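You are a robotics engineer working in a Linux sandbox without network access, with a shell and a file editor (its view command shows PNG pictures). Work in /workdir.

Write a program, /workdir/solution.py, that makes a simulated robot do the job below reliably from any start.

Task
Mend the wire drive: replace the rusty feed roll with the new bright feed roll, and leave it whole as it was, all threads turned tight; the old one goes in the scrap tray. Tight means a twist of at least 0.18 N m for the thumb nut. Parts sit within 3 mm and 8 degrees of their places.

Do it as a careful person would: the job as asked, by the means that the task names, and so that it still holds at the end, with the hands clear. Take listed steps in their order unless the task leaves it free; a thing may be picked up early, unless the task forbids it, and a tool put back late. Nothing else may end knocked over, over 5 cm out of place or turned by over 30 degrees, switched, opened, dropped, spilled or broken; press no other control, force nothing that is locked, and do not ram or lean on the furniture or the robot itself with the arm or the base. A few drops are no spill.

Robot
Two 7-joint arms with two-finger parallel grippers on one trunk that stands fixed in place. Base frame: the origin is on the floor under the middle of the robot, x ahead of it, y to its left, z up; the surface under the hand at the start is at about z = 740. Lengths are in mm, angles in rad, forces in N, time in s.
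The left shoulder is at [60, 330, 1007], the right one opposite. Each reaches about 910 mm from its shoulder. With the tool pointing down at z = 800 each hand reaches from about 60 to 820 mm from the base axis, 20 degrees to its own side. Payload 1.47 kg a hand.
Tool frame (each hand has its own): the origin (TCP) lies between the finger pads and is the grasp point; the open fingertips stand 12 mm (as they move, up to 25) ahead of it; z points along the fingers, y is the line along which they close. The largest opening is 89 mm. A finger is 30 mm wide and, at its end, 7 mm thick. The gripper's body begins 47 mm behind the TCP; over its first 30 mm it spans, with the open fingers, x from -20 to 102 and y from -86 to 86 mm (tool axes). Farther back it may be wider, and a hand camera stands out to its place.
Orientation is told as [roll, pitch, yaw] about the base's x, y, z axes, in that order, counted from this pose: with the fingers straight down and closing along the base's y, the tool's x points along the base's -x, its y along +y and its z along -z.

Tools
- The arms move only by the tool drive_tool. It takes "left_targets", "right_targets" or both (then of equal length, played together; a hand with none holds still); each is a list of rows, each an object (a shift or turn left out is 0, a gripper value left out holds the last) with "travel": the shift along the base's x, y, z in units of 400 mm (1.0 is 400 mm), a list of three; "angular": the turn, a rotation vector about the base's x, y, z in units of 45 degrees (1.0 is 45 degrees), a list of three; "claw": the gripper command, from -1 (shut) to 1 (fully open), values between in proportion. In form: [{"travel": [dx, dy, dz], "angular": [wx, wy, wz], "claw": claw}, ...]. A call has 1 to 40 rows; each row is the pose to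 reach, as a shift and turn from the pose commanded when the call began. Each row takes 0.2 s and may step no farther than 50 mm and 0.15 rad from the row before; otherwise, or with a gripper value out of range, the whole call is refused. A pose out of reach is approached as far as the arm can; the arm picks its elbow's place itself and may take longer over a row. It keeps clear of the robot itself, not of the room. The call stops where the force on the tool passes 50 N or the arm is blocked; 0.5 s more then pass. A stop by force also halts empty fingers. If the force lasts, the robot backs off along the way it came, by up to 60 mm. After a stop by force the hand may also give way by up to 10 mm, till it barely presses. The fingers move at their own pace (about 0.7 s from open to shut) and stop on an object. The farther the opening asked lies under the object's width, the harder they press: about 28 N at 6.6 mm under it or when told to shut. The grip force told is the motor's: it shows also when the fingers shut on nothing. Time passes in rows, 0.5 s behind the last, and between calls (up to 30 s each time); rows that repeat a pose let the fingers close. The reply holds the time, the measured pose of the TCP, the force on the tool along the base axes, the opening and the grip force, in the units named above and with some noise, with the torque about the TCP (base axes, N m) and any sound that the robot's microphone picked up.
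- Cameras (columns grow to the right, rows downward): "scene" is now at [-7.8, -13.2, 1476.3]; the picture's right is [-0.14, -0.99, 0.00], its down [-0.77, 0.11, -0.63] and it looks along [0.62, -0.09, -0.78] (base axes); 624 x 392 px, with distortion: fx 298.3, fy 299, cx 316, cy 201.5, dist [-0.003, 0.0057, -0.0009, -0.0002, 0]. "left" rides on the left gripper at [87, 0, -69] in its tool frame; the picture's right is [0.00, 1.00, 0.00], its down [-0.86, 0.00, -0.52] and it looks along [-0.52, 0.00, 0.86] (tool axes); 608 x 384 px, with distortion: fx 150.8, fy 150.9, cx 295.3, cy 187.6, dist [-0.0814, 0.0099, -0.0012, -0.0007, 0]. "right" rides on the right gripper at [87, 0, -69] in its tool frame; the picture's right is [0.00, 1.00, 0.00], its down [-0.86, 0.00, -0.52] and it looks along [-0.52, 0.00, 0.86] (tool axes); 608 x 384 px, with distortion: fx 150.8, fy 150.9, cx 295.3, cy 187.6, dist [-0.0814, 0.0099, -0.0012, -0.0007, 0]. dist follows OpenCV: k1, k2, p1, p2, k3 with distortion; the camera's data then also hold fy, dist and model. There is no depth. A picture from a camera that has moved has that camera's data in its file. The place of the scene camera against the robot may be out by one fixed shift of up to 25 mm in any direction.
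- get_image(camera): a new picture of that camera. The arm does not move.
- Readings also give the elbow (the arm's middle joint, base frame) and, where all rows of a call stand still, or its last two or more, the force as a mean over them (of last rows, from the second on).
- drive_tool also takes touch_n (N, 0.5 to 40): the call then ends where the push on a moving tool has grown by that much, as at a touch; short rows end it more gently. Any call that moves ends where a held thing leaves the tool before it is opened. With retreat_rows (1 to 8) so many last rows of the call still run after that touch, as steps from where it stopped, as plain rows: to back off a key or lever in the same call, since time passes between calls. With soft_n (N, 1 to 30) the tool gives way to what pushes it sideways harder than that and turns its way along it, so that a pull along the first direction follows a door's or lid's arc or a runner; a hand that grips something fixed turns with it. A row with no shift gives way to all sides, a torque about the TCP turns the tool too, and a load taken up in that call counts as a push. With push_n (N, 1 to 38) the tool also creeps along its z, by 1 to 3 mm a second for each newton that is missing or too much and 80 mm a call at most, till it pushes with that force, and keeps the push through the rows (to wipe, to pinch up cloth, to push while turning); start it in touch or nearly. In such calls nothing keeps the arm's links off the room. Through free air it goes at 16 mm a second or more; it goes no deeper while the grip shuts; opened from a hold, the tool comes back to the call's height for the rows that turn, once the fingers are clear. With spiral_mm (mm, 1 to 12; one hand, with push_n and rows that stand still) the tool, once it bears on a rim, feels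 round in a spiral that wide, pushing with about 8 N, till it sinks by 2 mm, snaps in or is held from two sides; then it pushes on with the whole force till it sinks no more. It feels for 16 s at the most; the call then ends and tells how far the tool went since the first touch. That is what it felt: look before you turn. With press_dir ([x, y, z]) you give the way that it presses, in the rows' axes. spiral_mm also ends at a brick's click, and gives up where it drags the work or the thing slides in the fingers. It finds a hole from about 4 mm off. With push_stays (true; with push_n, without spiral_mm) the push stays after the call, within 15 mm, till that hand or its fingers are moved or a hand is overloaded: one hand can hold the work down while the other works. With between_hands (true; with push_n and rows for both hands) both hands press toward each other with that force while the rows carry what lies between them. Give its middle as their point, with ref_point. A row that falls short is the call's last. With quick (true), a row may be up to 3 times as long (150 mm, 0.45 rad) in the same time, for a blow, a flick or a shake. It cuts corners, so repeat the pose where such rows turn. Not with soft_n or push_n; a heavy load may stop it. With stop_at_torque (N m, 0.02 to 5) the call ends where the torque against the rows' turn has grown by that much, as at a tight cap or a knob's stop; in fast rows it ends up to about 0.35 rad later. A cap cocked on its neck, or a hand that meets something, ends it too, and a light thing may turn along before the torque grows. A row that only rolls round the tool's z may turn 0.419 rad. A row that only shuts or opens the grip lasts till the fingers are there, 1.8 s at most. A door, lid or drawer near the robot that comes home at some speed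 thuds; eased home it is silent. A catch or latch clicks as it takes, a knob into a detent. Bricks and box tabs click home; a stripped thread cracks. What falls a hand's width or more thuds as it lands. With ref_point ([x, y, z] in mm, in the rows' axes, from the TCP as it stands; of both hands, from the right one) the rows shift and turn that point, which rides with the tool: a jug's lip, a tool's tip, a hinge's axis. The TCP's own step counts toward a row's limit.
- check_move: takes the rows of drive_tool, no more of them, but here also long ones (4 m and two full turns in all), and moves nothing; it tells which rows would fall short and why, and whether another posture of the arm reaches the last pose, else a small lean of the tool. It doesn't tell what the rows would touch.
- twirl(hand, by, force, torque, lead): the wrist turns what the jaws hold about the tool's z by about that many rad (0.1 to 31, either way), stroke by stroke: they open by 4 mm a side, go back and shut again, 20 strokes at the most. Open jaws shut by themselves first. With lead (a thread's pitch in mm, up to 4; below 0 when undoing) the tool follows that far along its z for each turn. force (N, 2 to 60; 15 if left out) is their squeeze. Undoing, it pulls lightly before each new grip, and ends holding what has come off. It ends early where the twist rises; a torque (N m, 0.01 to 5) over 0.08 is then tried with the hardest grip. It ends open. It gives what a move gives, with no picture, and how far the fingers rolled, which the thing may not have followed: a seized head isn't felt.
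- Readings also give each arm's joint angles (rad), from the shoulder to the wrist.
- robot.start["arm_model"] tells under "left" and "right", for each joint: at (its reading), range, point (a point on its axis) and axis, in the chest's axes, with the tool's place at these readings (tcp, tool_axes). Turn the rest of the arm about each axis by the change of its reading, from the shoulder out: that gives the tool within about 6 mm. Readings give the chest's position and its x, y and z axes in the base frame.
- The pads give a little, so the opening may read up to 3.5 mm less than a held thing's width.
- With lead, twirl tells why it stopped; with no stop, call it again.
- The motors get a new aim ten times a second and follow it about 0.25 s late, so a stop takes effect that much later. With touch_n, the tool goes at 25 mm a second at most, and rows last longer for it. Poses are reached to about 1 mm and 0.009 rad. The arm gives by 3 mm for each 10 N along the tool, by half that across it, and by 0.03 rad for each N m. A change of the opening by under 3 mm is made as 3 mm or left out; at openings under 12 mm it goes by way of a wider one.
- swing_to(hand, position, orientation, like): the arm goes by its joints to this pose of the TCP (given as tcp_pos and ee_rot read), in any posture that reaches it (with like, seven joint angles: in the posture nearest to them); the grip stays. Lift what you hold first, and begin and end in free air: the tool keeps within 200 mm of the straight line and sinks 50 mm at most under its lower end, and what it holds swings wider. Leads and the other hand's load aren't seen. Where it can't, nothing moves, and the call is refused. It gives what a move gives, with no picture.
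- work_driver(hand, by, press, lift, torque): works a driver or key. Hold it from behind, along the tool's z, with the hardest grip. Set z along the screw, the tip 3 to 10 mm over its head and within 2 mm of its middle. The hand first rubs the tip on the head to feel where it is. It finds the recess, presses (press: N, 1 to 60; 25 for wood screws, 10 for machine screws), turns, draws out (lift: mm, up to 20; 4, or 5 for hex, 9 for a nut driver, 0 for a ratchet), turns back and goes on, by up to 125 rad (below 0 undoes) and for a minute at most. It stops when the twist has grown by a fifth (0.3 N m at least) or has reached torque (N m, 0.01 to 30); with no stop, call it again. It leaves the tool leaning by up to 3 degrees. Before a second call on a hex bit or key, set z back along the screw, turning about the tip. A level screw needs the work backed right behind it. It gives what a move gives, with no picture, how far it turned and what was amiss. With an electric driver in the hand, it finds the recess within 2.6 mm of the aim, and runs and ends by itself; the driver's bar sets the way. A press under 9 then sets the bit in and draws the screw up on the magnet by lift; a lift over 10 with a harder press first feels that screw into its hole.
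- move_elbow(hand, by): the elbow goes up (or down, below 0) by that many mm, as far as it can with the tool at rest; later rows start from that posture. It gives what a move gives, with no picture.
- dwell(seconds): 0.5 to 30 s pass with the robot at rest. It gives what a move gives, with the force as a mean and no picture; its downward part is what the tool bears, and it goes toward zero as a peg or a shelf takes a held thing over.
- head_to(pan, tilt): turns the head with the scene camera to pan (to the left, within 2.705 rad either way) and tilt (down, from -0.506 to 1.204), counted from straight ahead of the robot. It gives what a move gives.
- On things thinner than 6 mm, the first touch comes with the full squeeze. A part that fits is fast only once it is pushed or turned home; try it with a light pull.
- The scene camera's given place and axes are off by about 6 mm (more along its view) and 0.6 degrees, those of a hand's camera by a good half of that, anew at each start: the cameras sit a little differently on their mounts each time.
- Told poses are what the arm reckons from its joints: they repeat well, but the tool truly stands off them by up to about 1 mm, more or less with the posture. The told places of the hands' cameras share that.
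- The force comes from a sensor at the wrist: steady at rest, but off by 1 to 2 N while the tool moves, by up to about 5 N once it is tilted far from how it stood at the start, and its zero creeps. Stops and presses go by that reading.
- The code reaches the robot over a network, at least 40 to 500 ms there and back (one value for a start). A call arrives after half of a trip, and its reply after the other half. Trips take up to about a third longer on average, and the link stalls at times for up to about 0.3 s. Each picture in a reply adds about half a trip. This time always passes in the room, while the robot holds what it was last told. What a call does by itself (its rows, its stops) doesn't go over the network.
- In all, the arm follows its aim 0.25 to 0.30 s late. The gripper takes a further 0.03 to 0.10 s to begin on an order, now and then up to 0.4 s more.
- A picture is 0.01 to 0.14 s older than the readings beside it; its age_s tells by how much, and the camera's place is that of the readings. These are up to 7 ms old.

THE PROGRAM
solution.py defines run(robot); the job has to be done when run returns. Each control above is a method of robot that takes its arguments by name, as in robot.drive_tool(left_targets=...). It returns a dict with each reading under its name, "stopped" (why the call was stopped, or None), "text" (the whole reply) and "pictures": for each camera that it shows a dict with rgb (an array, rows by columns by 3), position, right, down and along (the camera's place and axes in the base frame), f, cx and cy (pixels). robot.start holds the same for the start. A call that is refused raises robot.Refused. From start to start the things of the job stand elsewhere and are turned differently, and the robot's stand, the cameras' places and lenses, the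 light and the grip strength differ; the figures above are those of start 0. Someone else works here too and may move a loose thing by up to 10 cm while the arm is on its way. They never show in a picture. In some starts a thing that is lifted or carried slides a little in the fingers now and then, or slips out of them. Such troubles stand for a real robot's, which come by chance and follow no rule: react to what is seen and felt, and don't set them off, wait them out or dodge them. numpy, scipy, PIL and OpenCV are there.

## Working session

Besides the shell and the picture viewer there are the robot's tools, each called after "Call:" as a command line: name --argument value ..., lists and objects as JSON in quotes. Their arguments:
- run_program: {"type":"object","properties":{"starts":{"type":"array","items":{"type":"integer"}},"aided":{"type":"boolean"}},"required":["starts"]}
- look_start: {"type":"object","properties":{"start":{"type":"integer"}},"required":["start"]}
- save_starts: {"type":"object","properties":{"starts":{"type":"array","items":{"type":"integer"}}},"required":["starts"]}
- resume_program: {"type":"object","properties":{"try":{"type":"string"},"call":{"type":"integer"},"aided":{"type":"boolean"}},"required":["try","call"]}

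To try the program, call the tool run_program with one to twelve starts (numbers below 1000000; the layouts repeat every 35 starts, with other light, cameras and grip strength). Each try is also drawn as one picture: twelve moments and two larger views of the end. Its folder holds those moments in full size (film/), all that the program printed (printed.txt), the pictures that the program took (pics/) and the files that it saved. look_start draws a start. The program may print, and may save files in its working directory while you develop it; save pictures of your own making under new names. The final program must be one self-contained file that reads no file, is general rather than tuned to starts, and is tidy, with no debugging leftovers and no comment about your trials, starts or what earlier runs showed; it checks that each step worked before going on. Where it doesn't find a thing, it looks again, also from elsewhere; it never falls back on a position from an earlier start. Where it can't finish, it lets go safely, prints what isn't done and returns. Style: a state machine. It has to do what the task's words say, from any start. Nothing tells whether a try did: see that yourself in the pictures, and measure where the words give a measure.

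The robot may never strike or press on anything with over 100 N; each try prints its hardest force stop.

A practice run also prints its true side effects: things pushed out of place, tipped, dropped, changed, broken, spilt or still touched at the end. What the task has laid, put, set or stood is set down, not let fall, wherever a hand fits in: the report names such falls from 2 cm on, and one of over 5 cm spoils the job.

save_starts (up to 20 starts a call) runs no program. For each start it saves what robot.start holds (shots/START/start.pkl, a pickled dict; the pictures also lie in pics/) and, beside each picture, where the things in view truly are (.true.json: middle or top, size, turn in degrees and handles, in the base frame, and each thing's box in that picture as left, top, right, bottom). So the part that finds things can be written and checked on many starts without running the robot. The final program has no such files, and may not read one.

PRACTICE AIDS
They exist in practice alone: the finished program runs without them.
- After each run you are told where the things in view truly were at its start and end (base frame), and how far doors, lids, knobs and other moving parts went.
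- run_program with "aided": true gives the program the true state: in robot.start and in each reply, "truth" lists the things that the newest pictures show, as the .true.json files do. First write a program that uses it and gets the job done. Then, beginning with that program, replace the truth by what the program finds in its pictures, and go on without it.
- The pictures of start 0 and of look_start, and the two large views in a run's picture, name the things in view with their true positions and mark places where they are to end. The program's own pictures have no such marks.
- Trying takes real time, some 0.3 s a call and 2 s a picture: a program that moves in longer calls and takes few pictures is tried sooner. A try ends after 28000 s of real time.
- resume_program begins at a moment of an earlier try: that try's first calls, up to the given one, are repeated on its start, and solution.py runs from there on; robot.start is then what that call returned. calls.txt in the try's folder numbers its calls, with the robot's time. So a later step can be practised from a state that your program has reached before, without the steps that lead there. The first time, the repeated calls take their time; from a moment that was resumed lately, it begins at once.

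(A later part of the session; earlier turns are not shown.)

```bash
cd /workdir && sed -n 1,400p src/d_job.py
```

```text
# -------------------------------------------------------------------------------------- the job

PITCH = 1.25 / (2 * np.pi)      # of the nuts' thread, for each rad
THREAD = 38                     # rad from a nut's first turn until it is tight
TIGHT = 0.30                    # N m aimed at
TIGHT_ENOUGH = 0.22             # N m: what the task asks, and the sensor's noise
LOOK_HEIGHT = 55                # above the grasp, for the last look at a part
PORCH = -105                    # x in front of the drive where parts are raised and lowered
STEEPEST = 1.05                 # pitch at which the hand still clears the table
TRIES = 14                      # troubles and rescues put up with for each part


class State(Enum):
    LOCATE = auto()
    SURVEY = auto()
    NEXT = auto()
    UNSCREW = auto()
    TAKE_OFF = auto()
    LAY = auto()
    SCRAP = auto()
    FIND = auto()
    PICK = auto()
    SEAT = auto()
    SCREW = auto()
    SNAP = auto()
    RECOVER = auto()
    SEARCH = auto()
    RESCUE = auto()
    DRAG = auto()
    SET_DOWN = auto()
    GIVE_UP = auto()
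    FINISH = auto()
    END = auto()


@dataclass(frozen=True)
class Grasp:
    """A way to get at a part that lies astray."""
    cost: float
    tcp: np.ndarray
    yaw: float
    pitch: float
    opening: float = 0.0    # with none, the fingertips come down on top of the part
    turn: float = 0.0       # that the hand can give the part, toward upright

    @property
    def axis(self):
        return attitude(self.yaw, pitched(self.yaw, self.pitch)).apply([0, 0, -1])

    @property
    def start(self):
        """The point in free air from which the tool advances."""
        return self.tcp + self.axis * max(TABLE + 155 - self.tcp[2], 50) / self.axis[2]


class Job:
    """The state machine. Each state is the method of its name, which returns the next state."""

    def __init__(self, robot):
        self.link = Link(robot)
        self.hands = [Hand(self.link, 'left'), Hand(self.link, 'right')]
        self.worker = self.hand = self.hands[0]     # the hand that works on the drive, and the one in use
        self.drive = self.tray = None               # their poses
        self.guard = Part('finger guard', GUARD, (GUARD_X, 0))
        self.nuts = [Part(f'{side} thumb nut', NUT, (0, y)) for side, y in zip(('left', 'right'), AXLES)]
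        self.parts = [self.guard, *self.nuts]
        self.steps = None                           # (part, where it has to go) still to do, once surveyed
        self.righting = (0.0, 0.0)                  # pitch and sideways lean for setting down a part held askew
        self.bad_spots = []
        self.felt_axles = {}
        self.troubles = Counter()                   # for each part

    def run(self):
        state = State.LOCATE
        while state is not State.END:
            try:
                state = getattr(self, state.name.lower())()
            except Trouble as trouble:
                print(f'{state.name}: {trouble}')
                self.troubles[self.part] += 1
                if isinstance(trouble, Dropped):
                    self.lose(self.hand.load)
                    self.hand.load = None
                state = State.RECOVER if self.tries < TRIES else State.GIVE_UP if self.tries < TRIES + 3 else State.END
        self.report()

    def report(self):
        if self.steps is None:
            print('Not done: the drive was not made out, and nothing was touched.')
        for part, goal in self.steps or ():
            print(f'Not done: getting the {part.name} {goal.value}; it is {part.place.value}.')

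    # Where things are.

    @property
    def part(self):
        return self.steps[0][0] if self.steps else None

    @property
    def goal(self):
        return self.steps[0][1]

    @property
    def tries(self):
        return self.troubles[self.part]

    def home(self, part):
        """The pose of a part's place on the drive."""
        return np.append(self.drive[:2] + turned(part.home, self.drive[2]), self.drive[2])

    def lose(self, part):
        """Note that a part is somewhere under the fingers."""
        hand = self.hand
        middle = (hand.position + FINGER * hand.axis)[:2] + hand.load_offset(hand.yaw)
        part.place, part.pose, part.misses = Place.LOST, np.append(middle, hand.yaw + hand.hold[2]), []

    def obstacles(self, but=None):
        """All that stands on the table in front of the leaflet."""
        boxes = [box.at(self.drive, TABLE) for box in DRIVE_BODY] + [box.at(self.tray, TABLE) for box in TRAY_BODY]
        for part in self.parts:
            if part is not but and part.place in (Place.DRIVE, Place.FITTED):
                boxes += [box.at(self.home(part), TABLE + part.kind.seat) for box in part.kind.body]
            elif part is not but and part.place is Place.TABLE:
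                boxes += [box.at(part.pose, TABLE) for box in part.kind.body]
        return boxes

    def surroundings(self, but=None):
        return self.obstacles(but) + [box.at(self.drive, TABLE) for box in LEAFLET]

    def sightings(self, views, part, centre, half, anyhow=False):
        """Where the views show a part upright on the table, or lying anyhow on anything; best first."""
        kind, others, table = part.kind, self.surroundings(but=part), TABLE_TOP.at(self.drive, TABLE)
        rests, areas = kind.rests[:1], [(centre, (half, half), (TABLE,))]
        if anyhow:
            rests, areas = kind.rests, [(centre, (half, half), (TABLE, TABLE + 6)), *self.ledges(part, centre, half)]

        def supports(pose, z):
            """The height of what is right under it, in a list that is empty if it cannot lie there."""
            near = [(box.distance(pose), box.top - z) for box in (table, *others)]
            if any(away < 0.3 * kind.body[0].size_x and rise > 7 + max(away, 0) for away, rise in near):
                return []
            return sorted(z + min(rise, 0) for away, rise in near if away < 0.3 * kind.length and -9 < rise < 7)[-1:]
        found = []
        for rest, (middle, extent, heights) in product(rests, areas):
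            peaks = detect(views, rest.blobs, middle, extent, heights, part.pose[2] + np.array(rest.yaws), others,
                           3 if kind is GUARD else 2)
            found += [Sighting(score * 0.8 ** part.missed_at(pose), rest, pose, floor)
                      for score, pose, z in peaks for floor in supports(pose, z)]
        return sorted(found, key=lambda sighting: -sighting.score)

    def ledges(self, part, centre, half):
        """The parts of a square where something could lie above the table: (middle, extent, heights)."""
        tops = [(self.drive + [25, 0, 0], (85, 115), np.arange(88 if part is self.guard else 60, 110, 7))]
        if self.guard.place is Place.TABLE:
            tops.append((self.guard.pose, (100, 100), np.array([GUARD.body[0].top])))
        for middle, extent, heights in tops:
            low = np.maximum(middle[:2] - extent, np.subtract(centre[:2], half))
            high = np.minimum(middle[:2] + extent, np.add(centre[:2], half))
            if (low < high).all():
                yield (low + high) / 2, (high - low) / 2, TABLE + heights

    def find_tray(self):
        """Measure the tray's pose from above. Returns how far it has been moved."""
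        view = self.hand.look()
        trays = detect([view], TRAY_BLOBS, self.tray, (150, 150), yaws=np.arange(-3, 3) * np.pi / 6, step=3)
        if not trays or trays[0][0] < 0.7:
            raise Trouble('the scrap tray is not where it was')
        pose = fit([view], lambda pose: [[('red', TRAY.at(pose, TABLE))]], trays[0][1],
                   np.array([10, 10, 0.3]), (8, 4, 2))[0]
        moved, self.tray = gap(pose, self.tray), pose
        return moved

    def settle_drive(self):
        """Correct the drive's pose by where its axles have been felt."""
        if len(self.felt_axles) == 2:
            left, right = (self.felt_axles[nut] for nut in self.nuts)
            self.drive = np.append((left + right) / 2, np.arctan2(right[0] - left[0], left[1] - right[1]))

    # Getting about.

    def route(self, start, point, z, yaw, opening):
        """Poses that lead the hand in use over all that is in its way to a point, and to a height if one is given.

        A load is kept low. The wrist turns at the end that is farther from the leaflet.
        """
        hand, here, there = self.hand, start[[0, 1, 3]], np.append(point[:2], yaw)
        if gap(here, there) < 15 and abs(yaw - start[3]) < 0.2 and not hand.lean.round(1).any():
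            return [start, np.insert(there, 2, z or start[2])]
        boxes, cruise = hand_boxes(opening), TABLE + 85
        if hand.load:
            boxes, cruise = (*boxes, hand.load_box), TABLE - hand.load_box.foot + 25
        on_the_way = np.clip(yaw - start[3], *np.array([-0.14, 0.14]) * (1 + gap(here, there) / 45))
        legs = [here, here, there, there]
        if here[0] < there[0]:
            legs[1] = np.append(here[:2], yaw - on_the_way)
        else:
            legs[2] = np.append(there[:2], here[2] + on_the_way)
        obstacles = self.obstacles()
        cruise = max(cruise, *(passing_height(boxes, a, b, obstacles) for a, b in zip(legs, legs[1:])))
        heights = [cruise] * 4 if hand.load else [max(cruise, start[2])] * 2 + [max(cruise, z)] * 2
        poses = [np.append(hand.within_reach(leg, height), leg[2]) for leg, height in zip(legs, heights)]
        return poses + [np.insert(there, 2, z or cruise)]

    def travel(self, point, z, yaw, opening=None):
        hand = self.hand
        hand.follow(self.route(hand.pose, point, z, yaw, max(hand.width, opening or 0)), opening)

    def bring(self, pose, z, yaw):
        """Take the held part's middle over a pose; it passes to and from the drive by its front."""
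        hand, deck = self.hand, DECK.at(self.drive)
        point, poses = pose[:2] - hand.load_offset(yaw), [hand.pose]
        leaving, entering = deck.distance(hand.aim) < 0, deck.distance(point) < 0
        if leaving != entering:
            porch = self.drive[:2] + turned([PORCH, hand.load.home[1]], self.drive[2])
            poses = self.route(hand.pose, porch, None, hand.yaw if leaving else yaw, hand.width)
        hand.follow(poses + self.route(poses[-1], point, z, yaw, hand.width))

    def look_round(self, point, z):
        """Views of a point from four sides, from a height or from as near it as is safe."""
        self.use(self.hand_for(point, self.worker))
        hand, views = self.hand, []
        stand = hand.within_reach(np.clip(point[:2], [330, -np.inf], [self.drive[0], np.inf]), max(z, TABLE + 180))
        z = max(z, passing_height(hand_boxes(89), [*stand[:2], 0], [*stand[:2], 2 * np.pi], self.obstacles()))
        yaws = hand.middle_yaw(stand) + (np.arange(4) - 1.5) * QUARTER
        for yaw in yaws if hand.yaw < yaws.mean() else yaws[::-1]:
            self.travel(stand, z, yaw, 89)
            views.append(hand.look())
        return views

    def use(self, hand):
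        """Change to a hand, or let the one in use unwind its shoulder if it needs to."""
        if hand is not self.hand or (hand.twisted and not hand.load):
            self.withdraw()
            self.hand = hand

    def withdraw(self):
        """Take the hand in use clear of the work and park it."""
        hand = self.hand
        if not hand.parked:
            try:
                self.travel((420, 280 * hand.side), 960, hand.side * QUARTER)
                hand.park()
            except Trouble:
                if hand.aim[2] < TABLE + 165:
                    raise
                hand.line(hand.aim + [-10, 0, 30])
                hand.park()

    def hand_for(self, point, wanted):
        """The wanted hand if it serves the point, else the one that reaches it best."""
        return wanted if wanted.serves(point) else max(self.hands, key=lambda hand: hand.spare_reach(point))

    def hand_for_goal(self):
        return self.hand_for(self.tray, self.worker) if self.goal is Place.TRAY else self.worker

    # Choosing grasps and spots.

    def opening_for(self, part):
        """The opening for taking a part from the table."""
        return part.kind.opening + 10

    def plan_pick(self, part):
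        """The yaw at which the hand in use best takes an upright part from the table, and its room there.

        A long part is taken so that it goes back the same way round, if the wrist allows it.
        """
        hand, kind = self.hand, part.kind
        usual, tcp = hand.side * QUARTER, np.append(part.pose[:2], TABLE + kind.hang)
        if kind.round:
            costs = {usual + turn: 2 * abs(turn) for turn in np.arange(-24, 25) * np.pi / 12}
        else:
            costs = {usual + wrapped(part.pose[2]) + halves * np.pi: 5 * (halves % 2) for halves in range(-2, 3)}
        obstacles = self.surroundings(but=part)
        rooms = {yaw: clearance(hand_points(self.opening_for(part), tcp, yaw), obstacles)
                 for yaw in costs if hand.can_turn_to(yaw, tcp)}
        return max(rooms.items(), key=lambda entry: min(entry[1], 15) - costs[entry[0]])

    def grasps(self, seen):
        """The ways in which the hand in use could take a part that lies astray, or else drag it."""
        rest, middle = seen.rest, self.hand.middle_yaw(seen.pose)
        pitches = {0.0, 0.3, -0.3, 0.6, -0.6, min(0.0, STEEPEST - rest.turn)}
        for repeat, about, pitch in product(range(rest.alike), (np.pi, 0), pitches):
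            frame = seen.pose[2] + 2 * np.pi * repeat / rest.alike
            yaw = middle + wrapped(frame + about + QUARTER * (not rest.turn) - middle)
            turn = rest.turn if about and pitch + rest.turn < STEEPEST + 0.01 else 0
            grip = np.append(seen.pose[:2] + turned(rest.grip[:2], frame), seen.z + rest.grip[2])
            for shift, bite, slack in product((0, 8, -8), (BITE, 2), (16, 9)):
                tcp = grip + attitude(yaw, pitched(yaw, pitch)).apply([shift, 0, FINGER - bite])
                cost = (2 * (turn < rest.turn) + abs(pitch) + 0.1 * abs(yaw - middle)
                        + 0.05 * abs(shift) + 0.2 * (BITE - bite) + 0.1 * (16 - slack))
                yield Grasp(cost, tcp, yaw, pitch, rest.width + slack, turn)
        top = np.append(seen.pose[:2], seen.z + rest.grip[2])
        for yaw, pitch in product(seen.pose[2] + np.array(fan(8, 2 * np.pi)), pitches):
            yaw = middle + wrapped(yaw - middle)
            tcp = top + attitude(yaw, pitched(yaw, pitch)).apply([0, 0, FINGER])
            yield Grasp(7 + abs(pitch) + 0.1 * abs(yaw - middle), tcp, yaw, pitch)

    def plan_rescue(self, part):
        """The grasp that is best by its cost and by the room that it leaves the hand."""
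        hand, best, merit = self.hand, None, -9
        obstacles = [box for box in self.surroundings(but=part) if box.distance(part.pose) < 250]
        obstacles.append(TABLE_TOP.at(self.drive, TABLE))
        for grasp in sorted(self.grasps(part.seen), key=lambda grasp: grasp.cost):
            if 4 - grasp.cost <= merit:
                break
            if hand.can_turn_to(grasp.yaw, grasp.tcp) and hand.reaches(grasp.start, grasp.axis):
                room = min(clearance(hand_points(grasp.opening, grasp.tcp, grasp.yaw, grasp.pitch), obstacles), 4)
                if room - grasp.cost > merit:
                    best, merit = grasp, room - grasp.cost
        if best is None:
            raise Trouble(f'the fingers have no room at the {part.name}')
        return best

    def room_at(self, part, pose):
        """How far a part on the table keeps from other things, seen or lost, and from the way to the drive."""
        lane = Box(100, 110, 0, 5, 30, x=PORCH).at(self.drive, TABLE)
        lost = [disc(220, 0, 5).at(other.pose, TABLE) for other in self.parts if other.place is Place.LOST]
        rim = lifted(part.kind.body[0].at(pose).outline(15)[0], TABLE)
        return clearance(rim, [*self.surroundings(but=part), *self.bad_spots, *lost, lane])

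    def free_spot(self, part, points, margin=55):
        """The nearest pose on the table for the held part, with room for it and for points round it.

        The hand that takes it next has to get there too.
        """
        obstacles, hands = self.surroundings(but=part), {self.hand, self.hand_for_goal()}
        spots = self.drive[:2] + turned(grid((-170, 0), (180, 380), 15).reshape(-1, 2), self.drive[2])

        def effort(spot):
            cramp = sum(max(hand.spare_reach(spot) - 280, 0) for hand in hands)
            return gap(spot, self.hand.aim) + 4 * cramp
        for spot in sorted(spots, key=effort):
            pose = np.append(spot, self.drive[2])
            if (all(hand.serves(spot) and 30 < hand.spare_reach(spot) < 430 for hand in hands)
                    and self.room_at(part, pose) > margin and clearance(points + [*spot, 0], obstacles) > 15):
                return pose
        if margin > 25:
            return self.free_spot(part, points, margin - 15)
        raise Trouble(f'there is no free spot for the {part.name}')

    # Working on the drive.

    def take_hold(self, part):
        """Lower the open hand round a part that is on the drive, and shut it."""
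        hand, kind, home = self.hand, part.kind, self.home(part)
        z = TABLE + kind.seat + kind.hang
        self.travel(home, TABLE + max(kind.seat + kind.height, 116) + 34, home[2] + hand.side * QUARTER, kind.opening)
        hand.steady(home)
        if hand.feel_to(z, 6) and hand.position[2] > z + 2:
            raise Trouble(f'the fingers met something above the {part.name}')
        hand.grasp(part, (0, 0, home[2] - hand.yaw))

    def lift_off(self, part):
        hand, kind = self.hand, part.kind
        if hand.feel_to(TABLE + kind.seat + kind.hang + kind.entry + 6, 15):
            hand.feel_to(TABLE + kind.seat + kind.hang, 4)
            hand.release(Place.DRIVE)
            raise Trouble(f'the {part.name} does not come off')
        return State.NEXT

    def holds(self):
        """Whether the held part resists a light pull."""
        hand = self.hand
        start, idle = hand.aim, hand.push
        hand.line(start + [0, 0, 3.5], rest=3)
        holds = idle - hand.push > 2.5 and hand.position[2] < start[2] + 2.5
        hand.line(start)
        return holds

    def regrip(self, yaw):
        """Open, turn the wrist to a yaw, and shut on the nut again."""
        hand, nut = self.hand, self.part
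        hand.release(Place.DRIVE)
        hand.roll_to(yaw)
        hand.grasp(nut, (0, 0, 0))

    def tighten(self):
        """Turn the held nut on in small steps while its twist grows. Returns the greatest twist."""
        hand, twists = self.hand, []
        self.regrip(np.mean(hand.wrist_limits()))
        idle = hand.reading('ft_torque')[2]
        while len(twists) < 14 and sum(twist >= TIGHT for twist in twists) < 2:
            hand.drive([row(turn=-0.08)], turn=-0.08)
            twists.append(hand.reading('ft_torque')[2] - idle)
        return max(twists)

    # The states of the job.

    def locate(self):
        """Find the drive and the tray roughly, with the scene camera."""
        self.link.call('dwell', seconds=0.5)
        for hand in self.hands:
            hand.park()
        self.drive = self.tray = None
        for aim in (None, (0, 0.85), (-0.4, 0.85), (0.4, 0.85), (0, 1.1)):
            if aim:
                self.link.call('head_to', pan=aim[0], tilt=aim[1])
            views = [View(self.link.picture('scene'))]
```

```bash
cd /workdir && sed -n 400,770p src/d_job.py
```

```text
            views = [View(self.link.picture('scene'))]
            drives = detect(views, DRIVE_BLOBS, (600, 0), (300, 450), yaws=np.arange(-5, 6) / 10, step=4)
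            trays = detect(views, TRAY_BLOBS, (550, 0), (330, 600), step=4)
            if drives and drives[0][0] > 0.8:
                self.drive = drives[0][1]
            if trays and trays[0][0] > 0.8:
                self.tray = trays[0][1]
            if self.drive is not None and self.tray is not None:
                self.worker = self.hand = max(self.hands, key=lambda hand: hand.spare_reach(self.drive))
                return State.SURVEY
        raise Trouble('the drive or the scrap tray is not to be seen')

    def survey(self):
        """Look at the drive from all sides: its exact pose, which roll is rusty, where the new one lies."""
        hand, side = self.hand, self.hand.side
        stand = self.drive[:2] + [(-15, 0), (-50, 40), (-50, -40)][self.tries % 3]
        self.travel(hand.within_reach(stand, TABLE + 200), TABLE + 200, self.drive[2] + 0.2 * side, 89)
        views = [hand.look()]
        drives = detect(views, DRIVE_BLOBS, self.drive, (90, 90), yaws=self.drive[2] + np.arange(-6, 7) / 25)
        if not drives or drives[0][0] < 0.8:
            raise Trouble('the hand camera does not see the drive')
        self.drive = drives[0][1]
        for quarters, x, y in ((0.1, -60, -40), (1, -8, 0), (2, -8, 0), (3, -8, 0)):
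            self.travel(self.drive[:2] + turned([x, y * side], self.drive[2]), TABLE + 190,
                        self.drive[2] + quarters * side * QUARTER)
            views.append(hand.look())
        self.drive, hand.mount, quality = calibrate(views, self.drive)
        if quality < 0.78 - 0.03 * self.tries:
            raise Trouble('the pictures of the drive do not agree')

        def rustiness(y):
            front = lifted(self.drive[:2] + turned(grid((-17, y), (1, 7), 1), self.drive[2]), TABLE + 77)
            return sum(view.channel('rust', front).mean() for view in views[:2])
        sound_y, rusty_y = sorted(AXLES, key=rustiness)
        if rustiness(rusty_y) < 0.1 + 2 * rustiness(sound_y):
            raise Trouble('neither roll looks rusty')
        cover = [self.guard, *self.nuts, Part('axle bridge', BRIDGE, (0, 0)), Part('spacer', SPACER, (0, rusty_y))]
        rusty = Part('rusty roll', RUSTY_ROLL, (0, rusty_y))
        new = Part('new roll', BRIGHT_ROLL, (0, rusty_y), Place.LOST, self.drive - [150, 0, 0])
        self.parts = [*cover, Part('sound roll', BRIGHT_ROLL, (0, sound_y)), Part('its spacer', SPACER, (0, sound_y)),
                      rusty, new]
        seen = self.sightings(views, new, new.pose, 400)
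        if seen and seen[0].score > 0.8:
            new.place, new.pose = Place.TABLE, seen[0].pose
        self.steps = ([(part, Place.TABLE) for part in [new, *cover]] + [(rusty, Place.TRAY)]
                      + [(part, Place.FITTED) for part in [new, *reversed(cover)]])
        return State.NEXT

    def next(self):
        """Decide what the first open step needs now."""
        part, goal = self.steps[0]
        if part.place is goal:
            print(f'The {part.name} is {goal.value}.')
            self.steps.pop(0)
            return State.NEXT if self.steps else State.FINISH
        if self.tries >= TRIES:
            return State.GIVE_UP
        if part.place is Place.DRIVE:
            return State.UNSCREW if part.kind is NUT else State.TAKE_OFF
        if part.place is not Place.HAND:
            return {Place.TABLE: State.FIND, Place.ASTRAY: State.RESCUE, Place.LOST: State.SEARCH}[part.place]
        if goal is Place.TABLE or self.hand is not self.hand_for_goal():
            return State.LAY
        return State.SCRAP if goal is Place.TRAY else State.SEAT

    def take_off(self):
        self.use(self.worker)
        self.take_hold(self.part)
        return self.lift_off(self.part)

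    def unscrew(self):
        """Centre on a nut by two grips at right angles, turn it until it is free, and lift it off."""
        self.use(self.worker)
        hand, nut = self.hand, self.part
        self.take_hold(nut)
        if nut not in self.felt_axles:
            first, across = hand.position[:2], turned([0, 1], hand.yaw)
            self.regrip(hand.yaw + hand.side * QUARTER)
            self.felt_axles[nut] = hand.position[:2] + across * np.dot(first - hand.position[:2], across)
            self.settle_drive()
        hand.line(np.append(self.felt_axles[nut], hand.aim[2]))
        for _ in range(14):
            low, high = hand.wrist_limits()
            self.regrip(low)
            rise = (high - low) * PITCH
            rows = turning_rows(high - low, rise)
            hand.drive(rows + rows[-1:] * 2, (0, 0, rise), high - low)
            if not self.holds():
                return self.lift_off(nut)
        hand.release(Place.DRIVE)
        raise Trouble(f'the {nut.name} does not come loose')

    def lay(self):
        """Set the held part down on the table."""
        hand, part, kind = self.hand, self.part, self.part.kind
        yaw, z = self.drive[2] + hand.side * QUARTER, TABLE + kind.hang
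        if kind.round:
            yaw = np.clip(yaw, hand.yaw - 0.6, hand.yaw + 0.6)
        yaws = (yaw, *(self.drive[2] + user.side * QUARTER for user in {hand, self.hand_for_goal()}))
        pose = self.free_spot(part, np.vstack([hand_points(kind.opening, [0, 0, z], each) for each in yaws]))
        self.bring(pose, z + 25, yaw)
        if not hand.feel_to(z - 8, 3) or hand.position[2] > z + 8:
            self.bad_spots.append(disc(30, 0, 15).at(pose, TABLE))
            hand.askew, self.righting = True, (0.0, 0.0)
            raise Trouble(f'the {part.name} did not meet the table where it should')
        part.pose, part.misses = np.append(hand.position[:2] + hand.load_offset(yaw), yaw + hand.hold[2]), []
        hand.release(Place.TABLE)
        return State.NEXT

    def scrap(self):
        """Set the held roll down in the middle of the tray."""
        hand, roll = self.hand, self.part
        yaw, z = hand.side * QUARTER, TABLE + TRAY_FLOOR + roll.kind.hang
        self.bring(self.tray, TABLE + 160, yaw)
        if self.find_tray() > 20 or self.hand_for_goal() is not hand:
            return State.NEXT
        self.bring(self.tray, z + 35, yaw + wrapped(self.tray[2], QUARTER))
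        if not hand.feel_to(z - 8, 3) or hand.position[2] > z + 10:
            raise Trouble('the roll did not meet the floor of the tray')
        self.lose(roll)
        hand.release(Place.LOST)
        hand.go(np.append(hand.aim[:2], TABLE + 130))
        if self.find_tray() < 15:
            roll.place = Place.TRAY
        return State.NEXT

    def find(self):
        """Look at a part on the table from close above, following it if it has been moved."""
        part, kind = self.part, self.part.kind
        for _ in range(5):
            self.use(self.hand_for(part.pose, self.hand_for_goal()))
            yaw, room = self.plan_pick(part)
            z = TABLE + kind.hang + LOOK_HEIGHT
            if room < 3 or self.hand.spare_reach(part.pose) < 0:
                break
            self.travel(part.pose, z, yaw, self.opening_for(part))
            views = [self.hand.look()]
            seen = [sighting for sighting in self.sightings(views, part, part.pose, 130) if sighting.score > 0.5]
            if not seen:
                break
            pose = min(seen, key=lambda sighting: gap(sighting.pose, part.pose) - 100 * sighting.score).pose
            exact, _, quality = measure(views, kind, pose, TABLE)
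            pose = exact if quality > 0.45 else pose
            shift, turn = gap(pose, part.pose), 0 if kind.round else abs(pose[2] - part.pose[2])
            if shift > 1.5 or turn > 0.03:
                part.pose = pose
            if shift < 12 and turn < 0.12:
                return State.PICK
        part.place = Place.LOST
        raise Trouble(f'the {part.name} does not lie as it did')

    def pick(self):
        hand, part = self.hand, self.part
        kind, z = part.kind, TABLE + part.kind.hang
        yaw = hand.yaw if kind.round else hand.yaw + wrapped(part.pose[2] + QUARTER - hand.yaw, np.pi)
        self.travel(part.pose, TABLE + kind.height + 32, yaw)
        part.place = Place.LOST
        part.misses.append(part.pose)
        if hand.feel_to(z, 5) and hand.position[2] > z + 2:
            raise Trouble(f'the fingers met something above the {part.name}')
        hand.grasp(part, (turned(part.pose[:2] - hand.position[:2], -yaw)[0], 0, part.pose[2] - yaw))
        return State.NEXT

    def seat(self):
        """Lower the held part onto its axle or pins, feeling round where it bears on them."""
        hand, part = self.hand, self.part
        kind, home = part.kind, self.home(part)
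        z = TABLE + kind.seat + kind.hang
        self.bring(home, z + kind.entry + 10, home[2] + hand.side * QUARTER)
        if kind is NUT:
            z += 7.5
        hand.steady(home[:2] - hand.load_offset(hand.yaw))
        for _ in range(3):
            hand.feel_to(z - 6, 4)
            if hand.position[2] < z + 2.2:
                break
            hand.press(7, spiral_mm=5)
            hand.take_reading(hand.yaw)
            hand.level()
        if hand.position[2] > z + 2.2:
            raise Trouble(f'the {part.name} does not go into place')
        if kind is NUT:
            return State.SCREW
        if kind is GUARD:
            return State.SNAP
        hand.release(Place.FITTED)
        return State.NEXT

    def screw(self):
        """Start the seated nut on its thread, run it down and tighten it."""
        hand, nut = self.hand, self.part
        for _ in range(3):
            low, high = hand.wrist_limits()
            total = hand.yaw - low
            hand.press(4, turning_rows(-total), -total)
            if self.holds():
                break
            hand.drive(turning_rows(high - low), turn=high - low, stop_at_torque=0.1)
        else:
            raise Trouble(f'the {nut.name} does not take its thread')
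        hand.line(np.append(self.felt_axles[nut], hand.aim[2]))
        twist = 0
        while twist < TIGHT_ENOUGH and total < 2 * THREAD:
            low, high = hand.wrist_limits()
            self.regrip(high)
            sink = (low - high) * PITCH
            stopped = hand.drive(turning_rows(low - high, sink), (0, 0, sink), low - high, stop_at_torque=0.15)
            total += high - hand.yaw
            if stopped:
                twist = self.tighten()
        print(f'The {nut.name} was turned by {total:.0f} rad, with {twist:.2f} N m at the end.')
        if twist < TIGHT_ENOUGH or total < 0.8 * THREAD:
            hand.release(Place.DRIVE)
            raise Trouble(f'the {nut.name} is not tight on the bridge')
        hand.release(Place.FITTED)
        return State.NEXT

    def snap(self):
        """Press the seated guard until it snaps onto its pins."""
        hand = self.hand
        for force in (32, 35, 38):
            if 'snap' in hand.press(force, [row()] * 12) or self.holds():
                hand.release(Place.FITTED)
                return State.NEXT
        raise Trouble('the guard does not snap home')

    def finish(self):
        if self.drive is not None and self.tray is not None:
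            self.withdraw()
        return State.END

    # The states for when something has gone wrong.

    def recover(self):
        """Get the hand free after a trouble, to try the step again."""
        hand, part = self.hand, self.part
        if not self.steps:
            return State.LOCATE if self.steps is None else State.FINISH
        if not hand.load and hand.width < part.kind.upright.width:
            hand.grip(part.kind.opening)
        above = hand.within_reach(hand.aim, np.clip(TABLE + 170, hand.aim[2], hand.aim[2] + 60))
        if hand.feel(above, 15) and hand.load:
            self.lose(part)
            hand.release(Place.LOST)
            return State.RECOVER
        return State.NEXT if not hand.load else State.SET_DOWN if hand.askew else State.LAY

    def search(self):
        """Feel for a lost part on its axle if it was lost there, else look for it, farther and farther afield."""
        part, home, guard = self.part, self.home(self.part), self.guard
        if gap(part.pose, home) < 40 and not part.misses:
            part.misses.append(home)
            return State.UNSCREW if part.kind is NUT else State.TAKE_OFF
        stations = [self.drive[:2] + step for step in product((-50, -270), (0, 270, -270, 520, -520))]
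        found, looked = [], []
        for count, station in enumerate([part.pose, *sorted(stations, key=lambda point: gap(point, part.pose))]):
            for glimpse in self.sightings(self.look_round(station, TABLE + 200), part, station, 230, True)[:5]:
                if glimpse.score > 0.4 and all(gap(glimpse.pose, point) > 30 for point in looked):
                    looked.append(glimpse.pose)
                    views = self.look_round(glimpse.pose, glimpse.z + part.kind.height + 75)
                    found += [self.examine(views, part, seen)
                              for seen in self.sightings(views, part, glimpse.pose, 35, True)[:3]]
                    found.sort(key=lambda seen: -seen.score)
                    if found and found[0].score > 0.85:
                        return self.take_note(part, found[0])
            if found and found[0].score > max(0.55, 0.7 - 0.04 * count):
                return self.take_note(part, found[0])
            if guard.place is Place.TABLE and GUARD.body[0].at(guard.pose).distance(part.pose) < 110:
                break
        else:
            print(f'The {part.name} is not to be seen.')
            self.troubles[part] += TRIES // 3
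        if guard.place is Place.TABLE:      # it may hide the part, so it is moved aside
            part.pose = np.append(guard.pose[:2], part.pose[2])
            self.steps[:0] = [(guard, Place.HAND), (guard, Place.TABLE)]
        return State.NEXT

    def examine(self, views, part, seen):
        """Check a part that seems to lie flat by its outlines; a nut's rim is lower when it is upside down."""
        if seen.rest is not part.kind.upright:
            return seen
        pose, z, quality = measure(views, part.kind, seen.pose, seen.z, 6)
        seen = replace(seen, score=seen.score * (0.5 + 0.6 * quality))
        if quality < 0.5:
            return seen
        if part.kind is NUT and z < TABLE - NUT_RIM.foot / 2:
            return replace(seen, rest=NUT_HEADLONG, pose=pose, z=TABLE)
        return replace(seen, pose=pose, z=z)

    def take_note(self, part, seen):
        """Note where and how a lost part has been found."""
        yaw = part.pose[2] + wrapped(seen.pose[2] - part.pose[2], np.pi)
        part.pose, part.seen, part.place = np.append(seen.pose[:2], yaw), seen, Place.ASTRAY
        self.use(self.hand_for(seen.pose, self.hand))
        upright = seen.rest is part.kind.upright and not part.missed_at(seen.pose)
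        if part.kind is NUT:        # only the calibrated camera tells which way up it is
            upright &= self.hand is self.worker
        if self.goal is Place.TRAY and TRAY.at(self.tray).distance(seen.pose) < -10:
            part.place = Place.TRAY
        elif upright and self.plan_pick(part)[1] > 8:
            if self.goal is not Place.TABLE or self.room_at(part, seen.pose) > 10:
                part.place = Place.TABLE
        return State.NEXT

    def rescue(self):
        """Take up a part that lies astray."""
        hand, part, seen = self.hand, self.part, self.part.seen
        part.place = Place.LOST
        part.misses.append(seen.pose)
        self.troubles[part] += 1
        grasp = self.plan_rescue(part)
        self.travel(hand.within_reach(grasp.start, grasp.start[2]), grasp.start[2], grasp.yaw, grasp.opening)
        hand.go(grasp.start, lean=pitched(grasp.yaw, grasp.pitch))
        touched = hand.feel(grasp.tcp, 4)
        if not grasp.opening:
            return State.DRAG
        if touched and np.linalg.norm(hand.position - grasp.tcp) > 9:
            raise Trouble(f'the fingers met something above the {part.name}')
        across = turned(seen.pose[:2] - grasp.tcp[:2], -grasp.yaw)[1]
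        hand.grasp(part, (0, across, -np.pi if part.kind.round else part.pose[2] - grasp.yaw), askew=True)
        on_edge = not seen.rest.turn and not part.kind.round and hand.width < part.kind.upright.width - 8
        self.righting = (grasp.pitch + grasp.turn, 0.45 * on_edge)
        if hand.feel(grasp.start, 10):
            self.lose(part)
            hand.release(Place.LOST)
            part.misses.append(seen.pose)
            raise Trouble(f'the {part.name} is caught')
        return State.SET_DOWN

    def drag(self):
        """Draw a part out into the open, under the shut fingertips."""
        hand, part = self.hand, self.part
        rim = lifted(part.kind.body[0].at(part.pose).outline(15)[0], part.seen.z)
        ways = [np.append(turned([60, 0], angle), 0) for angle in fan(12, 2 * np.pi)]
        way = max(ways, key=lambda way: clearance(rim + way, self.surroundings(but=part)))
        hand.press(5, [row(share * way) for share in np.linspace(0, 1, 13)], press_dir=[0, 0, -1])
        part.pose, part.misses = part.pose + way, []
        hand.feel(hand.aim - 50 * hand.axis, 10)
        return State.NEXT

    def set_down(self):
        """Put a part that is held askew on a free spot, turned as far toward upright as the hand allows."""
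        hand, part = self.hand, self.part
        pitch, tip = self.righting
        yaw = hand.middle_yaw(hand.aim) - 1.3 * hand.side        # leaning sideways keeps the wrist bent
        low = np.append(-hand.load_offset(yaw), TABLE + FINGER)
        toppled = disc(part.kind.length + 30, TABLE, TABLE + 1).hull()
        pose = self.free_spot(part, np.vstack([hand_points(60, low, yaw, pitch), toppled]))
        self.bring(pose, TABLE - hand.load_box.foot + 25, yaw)
        hand.go(hand.aim, lean=turned([tip, pitch], yaw))
        hand.feel_to(TABLE + 15, 3)
        self.lose(part)
        hand.release(Place.LOST)
        hand.feel(hand.aim - 50 * hand.axis + [0, 0, 10], 10)
        return State.NEXT

    def give_up(self):
        """Let go of a held part on whatever is under it, and raise the hand."""
        hand = self.hand
        if hand.load:
            hand.feel_to(TABLE + 15, 3)
            hand.release(Place.LOST)
        if not hand.parked:
            hand.feel(hand.within_reach(hand.aim, max(hand.aim[2], TABLE + 170)), 15)
        return State.FINISH


def run(robot):
    Job(robot).run()
```

```bash
cd /workdir && cat spy.py mk.py dv.py lg.sh tr.sh ed.py; ls runs | tail -40; ls shots | wc -l
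```

```text
"""development wrapper: logs every call, keeps readings and truth of each picture"""
import pickle, numpy as np, time, traceback, cv2
STD=('clock','left_','right_','chest ','head pan')
np.set_printoptions(precision=2,suppress=True,linewidth=200)
class Spy:
    def __init__(s,robot):
        s.r=robot; s.start=robot.start; s.Refused=robot.Refused; s.n=0; s.shots=[]; s.last=robot.start; s.log=open('log.txt','w'); s.job=None; s.state=''; s.hook=None
    def say(s,*a): print(*a,file=s.log,flush=True)
    def __getattr__(s,name):
        def f(**k):
            if s.hook: k=s.hook(name,k) or k
            try: r=getattr(s.r,name)(**k)
            except s.Refused as e:
                s.say('REFUSED',name,e); raise
            s.n+=1
            if name=='get_image':
                h=k['camera']; H=[x for x in s.job.hands if x.name==h]
                s.truth=r.get('truth')
                s.shots.append(dict(n=s.n,cam=h,state=s.state,pic={a:b for a,b in r['pictures'][h].items() if a!='rgb'},png=cv2.imencode('.png',r['pictures'][h]['rgb'])[1],truth=r.get('truth'),read={a:b for a,b in s.last.items() if a not in('pictures','truth')},
                    mount=H[0].mount if H else None,offs=list(H[0].camera_offsets) if H else None,parts=[(p.name,{'guard':'guard','nut':'nut','bridge':'bridge','spacer':'spacer','roll':'rusty' if 'rusty' in p.name else 'bright'}[p.name.split()[-1]],p.home,p.place.name,p.pose) for p in s.job.parts],drive=s.job.drive,tray=s.job.tray,part=s.job.steps[0][0].name if s.job.steps else None))
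                s.say(s.n,'PIC',h,len(s.shots)-1)
                if r.get('truth') and s.job.steps:
                    key=s.job.part.name.split()[-1]
                    s.say('     T',[(o['name'][:6],o.get('centre'),o['yaw'],o.get('tilt')) for o in r['truth'] if key in o['name']])
                return r
            if 'left_tcp_pos' in r: s.last=r
            h=k.get('hand') or ('left' if 'left_targets' in k else 'right'); rows=k.get(h+'_targets')
            what=name
            if rows:
                e=rows[-1]; what='%2dr d%s a%.2f%s'%(len(rows),np.round(np.array(e['travel'])*400,1),e['angular'][2]*np.pi/4,' c%.0f'%((e['claw']+1)*44.4) if 'claw' in e else '')
                what+=''.join(' %s=%s'%(a,b) for a,b in k.items() if 'targets' not in a)
            ex=[l for l in r['text'].split('\n') if not l.startswith(STD) and 'joints allow' not in l]
            ex=' | '.join(ex).replace('the force on the tool changed by as much as was asked; the commanded pose now lies on the row\'s line, as far along as the tool got','TOUCH')
            if 'left_tcp_pos' in r: s.say(s.n,h[0].upper(),'t%.0f'%r['clock'],what,'->',r[h+'_tcp_pos'],r[h+'_ee_rot'],'F',r[h+'_wrist_force'],'Tz',r[h+'_ft_torque'][2],'w',r[h+'_width'],'j7 %.1f'%r[h+'_joint angles'][6],ex[:400])
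            return r
        return f
def show(job,s):
    R=job.part.kind.rests; return '%.2f r%s %s y%.0f z%.1f'%(s.score,[r is s.rest for r in R].index(True) if any(r is s.rest for r in R) else 'H',(s.pose[:2]-job.drive[:2]).round().astype(int).tolist(),np.degrees(s.pose[2]),s.z-740)
def make(core,robot):
    spy=Spy(robot); job=core.Job(spy); spy.job=job
    core.print=lambda *a: spy.say('>>',*a)
    def wrap(name):
        fn=getattr(job,name)
        def g():
            spy.state=name
            if name!='next': spy.say('##',name.upper(),job.steps[0][0].name if job.steps else '')
            try: out=fn()
            except core.Trouble as e:
                spy.say('!! TROUBLE',e); print('!!',spy.n,name,e); raise
            if name=='survey': spy.say('   drive',job.drive,'mount',job.hand.mount[:3],job.hand.mount[3:]*57.3,'new',job.parts[-1].pose,'rusty',job.parts[-1].home)
            if name=='find': spy.say('   pose',job.part.pose)
            if name=='pick': spy.say('   offset',job.hand.hold)
            if name=='unscrew': spy.say('   felt',list(job.felt_axles.values()),'drive',job.drive)
            if name=='search' and job.part.seen: spy.say('   seen',show(job,job.part.seen),job.part.place.name); print('  seen',spy.n,show(job,job.part.seen),job.part.place.name)
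            return out
        setattr(job,name,g)
    sig=job.sightings
    def sightings(*a):
        t=time.time(); out=sig(*a); spy.say('   sightings %.0fs:'%(time.time()-t),' | '.join(show(job,s) if job.steps else '%.2f %s'%(s.score,s.pose) for s in out[:5])); return out
    job.sightings=sightings
    pr=job.plan_rescue
    def plan(part):
        t=time.time(); out=pr(part); spy.say('   plan %.0fs'%(time.time()-t),out); return out
    job.plan_rescue=plan
    for st in core.State:
        if st.name!='END': wrap(st.name.lower())
    return spy,job
def run(core,robot,prepare=None):
    spy,job=make(core,robot)
    if prepare: prepare(spy,job)
    try: job.run(); print('left:',len(job.steps))
    except Exception:
        spy.say(traceback.format_exc()); raise
    finally: pickle.dump(spy.shots,open('shots.pkl','wb'))
from dv import *
import spy
def mk(s):
    class R: start=s['read']
    j=Job(R); j.drive=s['drive']; j.tray=s['tray']; K=dict(guard=GUARD,nut=NUT,bridge=BRIDGE,spacer=SPACER,rusty=RUSTY_ROLL,bright=BRIGHT_ROLL)
    j.parts=[Part(n,K[k],h,Place[p],pose) for n,k,h,p,pose in s['parts']]; j.guard=j.parts[0]; j.steps=[([p for p in j.parts if p.name==s['part']][0],Place.TABLE)]
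    return j
"""offline views from a run's shots"""
import pickle,glob,numpy as np,cv2,importlib,sys
sys.path.insert(0,'/workdir')
import core
from core import *
np.set_printoptions(precision=2,suppress=True,linewidth=200)
def load(run):
    sh=pickle.load(open(glob.glob(f'/workdir/runs/{run}/shots.pkl')[0],'rb'))
    for s in sh: s['run']=run
    return sh
def view(s,mount=None):
    pic=dict(s['pic']); pic['rgb']=cv2.imdecode(s['png'],1)
    if s['cam']=='scene': return View(pic)
    class L: readings=s['read']
    h=Hand(L,s['cam']); h.mount=s['mount'] if mount is None else mount
    h.camera_offsets=list(s['offs'])+[pic['position']-(h.position+h.rotation@[87,0,-69])]
    return View(pic,h)
def img(s): return cv2.imdecode(s['png'],1)[...,::-1].copy()
def sheet(ims,name,cols=2,labels=None):
    H=max(i.shape[0] for i in ims); W=max(i.shape[1] for i in ims)
    o=np.zeros((H*-(-len(ims)//cols),W*cols,3),np.uint8)
    for k,im in enumerate(ims):
        im=np.ascontiguousarray(im)
        if labels: cv2.putText(im,str(labels[k]),(5,16),0,.5,(0,255,255),1)
        o[k//cols*H:k//cols*H+im.shape[0],k%cols*W:k%cols*W+im.shape[1]]=im
    cv2.imwrite(f'/workdir/v/{name}.png',o)
def crop(s,point,half=50,scale=4,v=None):
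    v=v or view(s); u=v.project(np.array(point,float)); im=cv2.getRectSubPix(img(s),(2*half,2*half),(float(u[0]),float(u[1])))
    im=cv2.resize(im,None,fx=scale,fy=scale,interpolation=cv2.INTER_CUBIC)
    return im[::-1,::-1] if s['cam']!='scene' else im
#!/bin/bash
# lg.sh run from to : condensed log between call numbers
awk -v a=$2 -v b=$3 '/^[0-9]+ /{n=$1} n>=a && n<=b' runs/$1/log.txt | grep -v PIC | grep -v "c89 ->" | awk '!(/     T/ && $0==last){print} /     T/{last=$0}' | grep -v "sightings.*: $\|^>>" | sed 's/\[0\. 0\. 0\.\]/0/; s/  */ /g; s/np.float64//; s/array//; s/stopped in row//' | cut -c1-${W:-190}
#!/bin/bash
# tr.sh run  pattern before after
grep -n -m${5:-1} -B${3:-8} -A${4:-12} -- "$2" runs/$1/log.txt | cut -d- -f2- | sed 's/\[0\. 0\. 0\.\]/0/; s/  */ /g' | cut -c1-${W:-210}
class Ed:
    def __init__(s,p): s.p='/workdir/src/'+p; s.s=open(s.p).read()
    def rep(s,a,b):
        assert s.s.count(a)==1,(s.s.count(a),a); s.s=s.s.replace(a,b); return s
    def between(s,a,b,new):
        i=s.s.index(a); j=s.s.index(b,i+1); s.s=s.s[:i]+new+s.s[j:]; return s
    def save(s): open(s.p,'w').write(s.s)
029_start78
029_start79
029_start80
029_start81
030_start140
030_start141
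030_start142
030_start143
030_start144
030_start145
030_start146
030_start147
030_start148
030_start149
030_start150
030_start151
031_start152
031_start153
031_start154
031_start155
031_start156
031_start157
031_start158
031_start159
031_start160
031_start161
031_start162
031_start163
032_start164
032_start165
032_start166
032_start167
032_start168
032_start169
032_start170
032_start171
032_start172
032_start173
032_start174
032_start189
35
```

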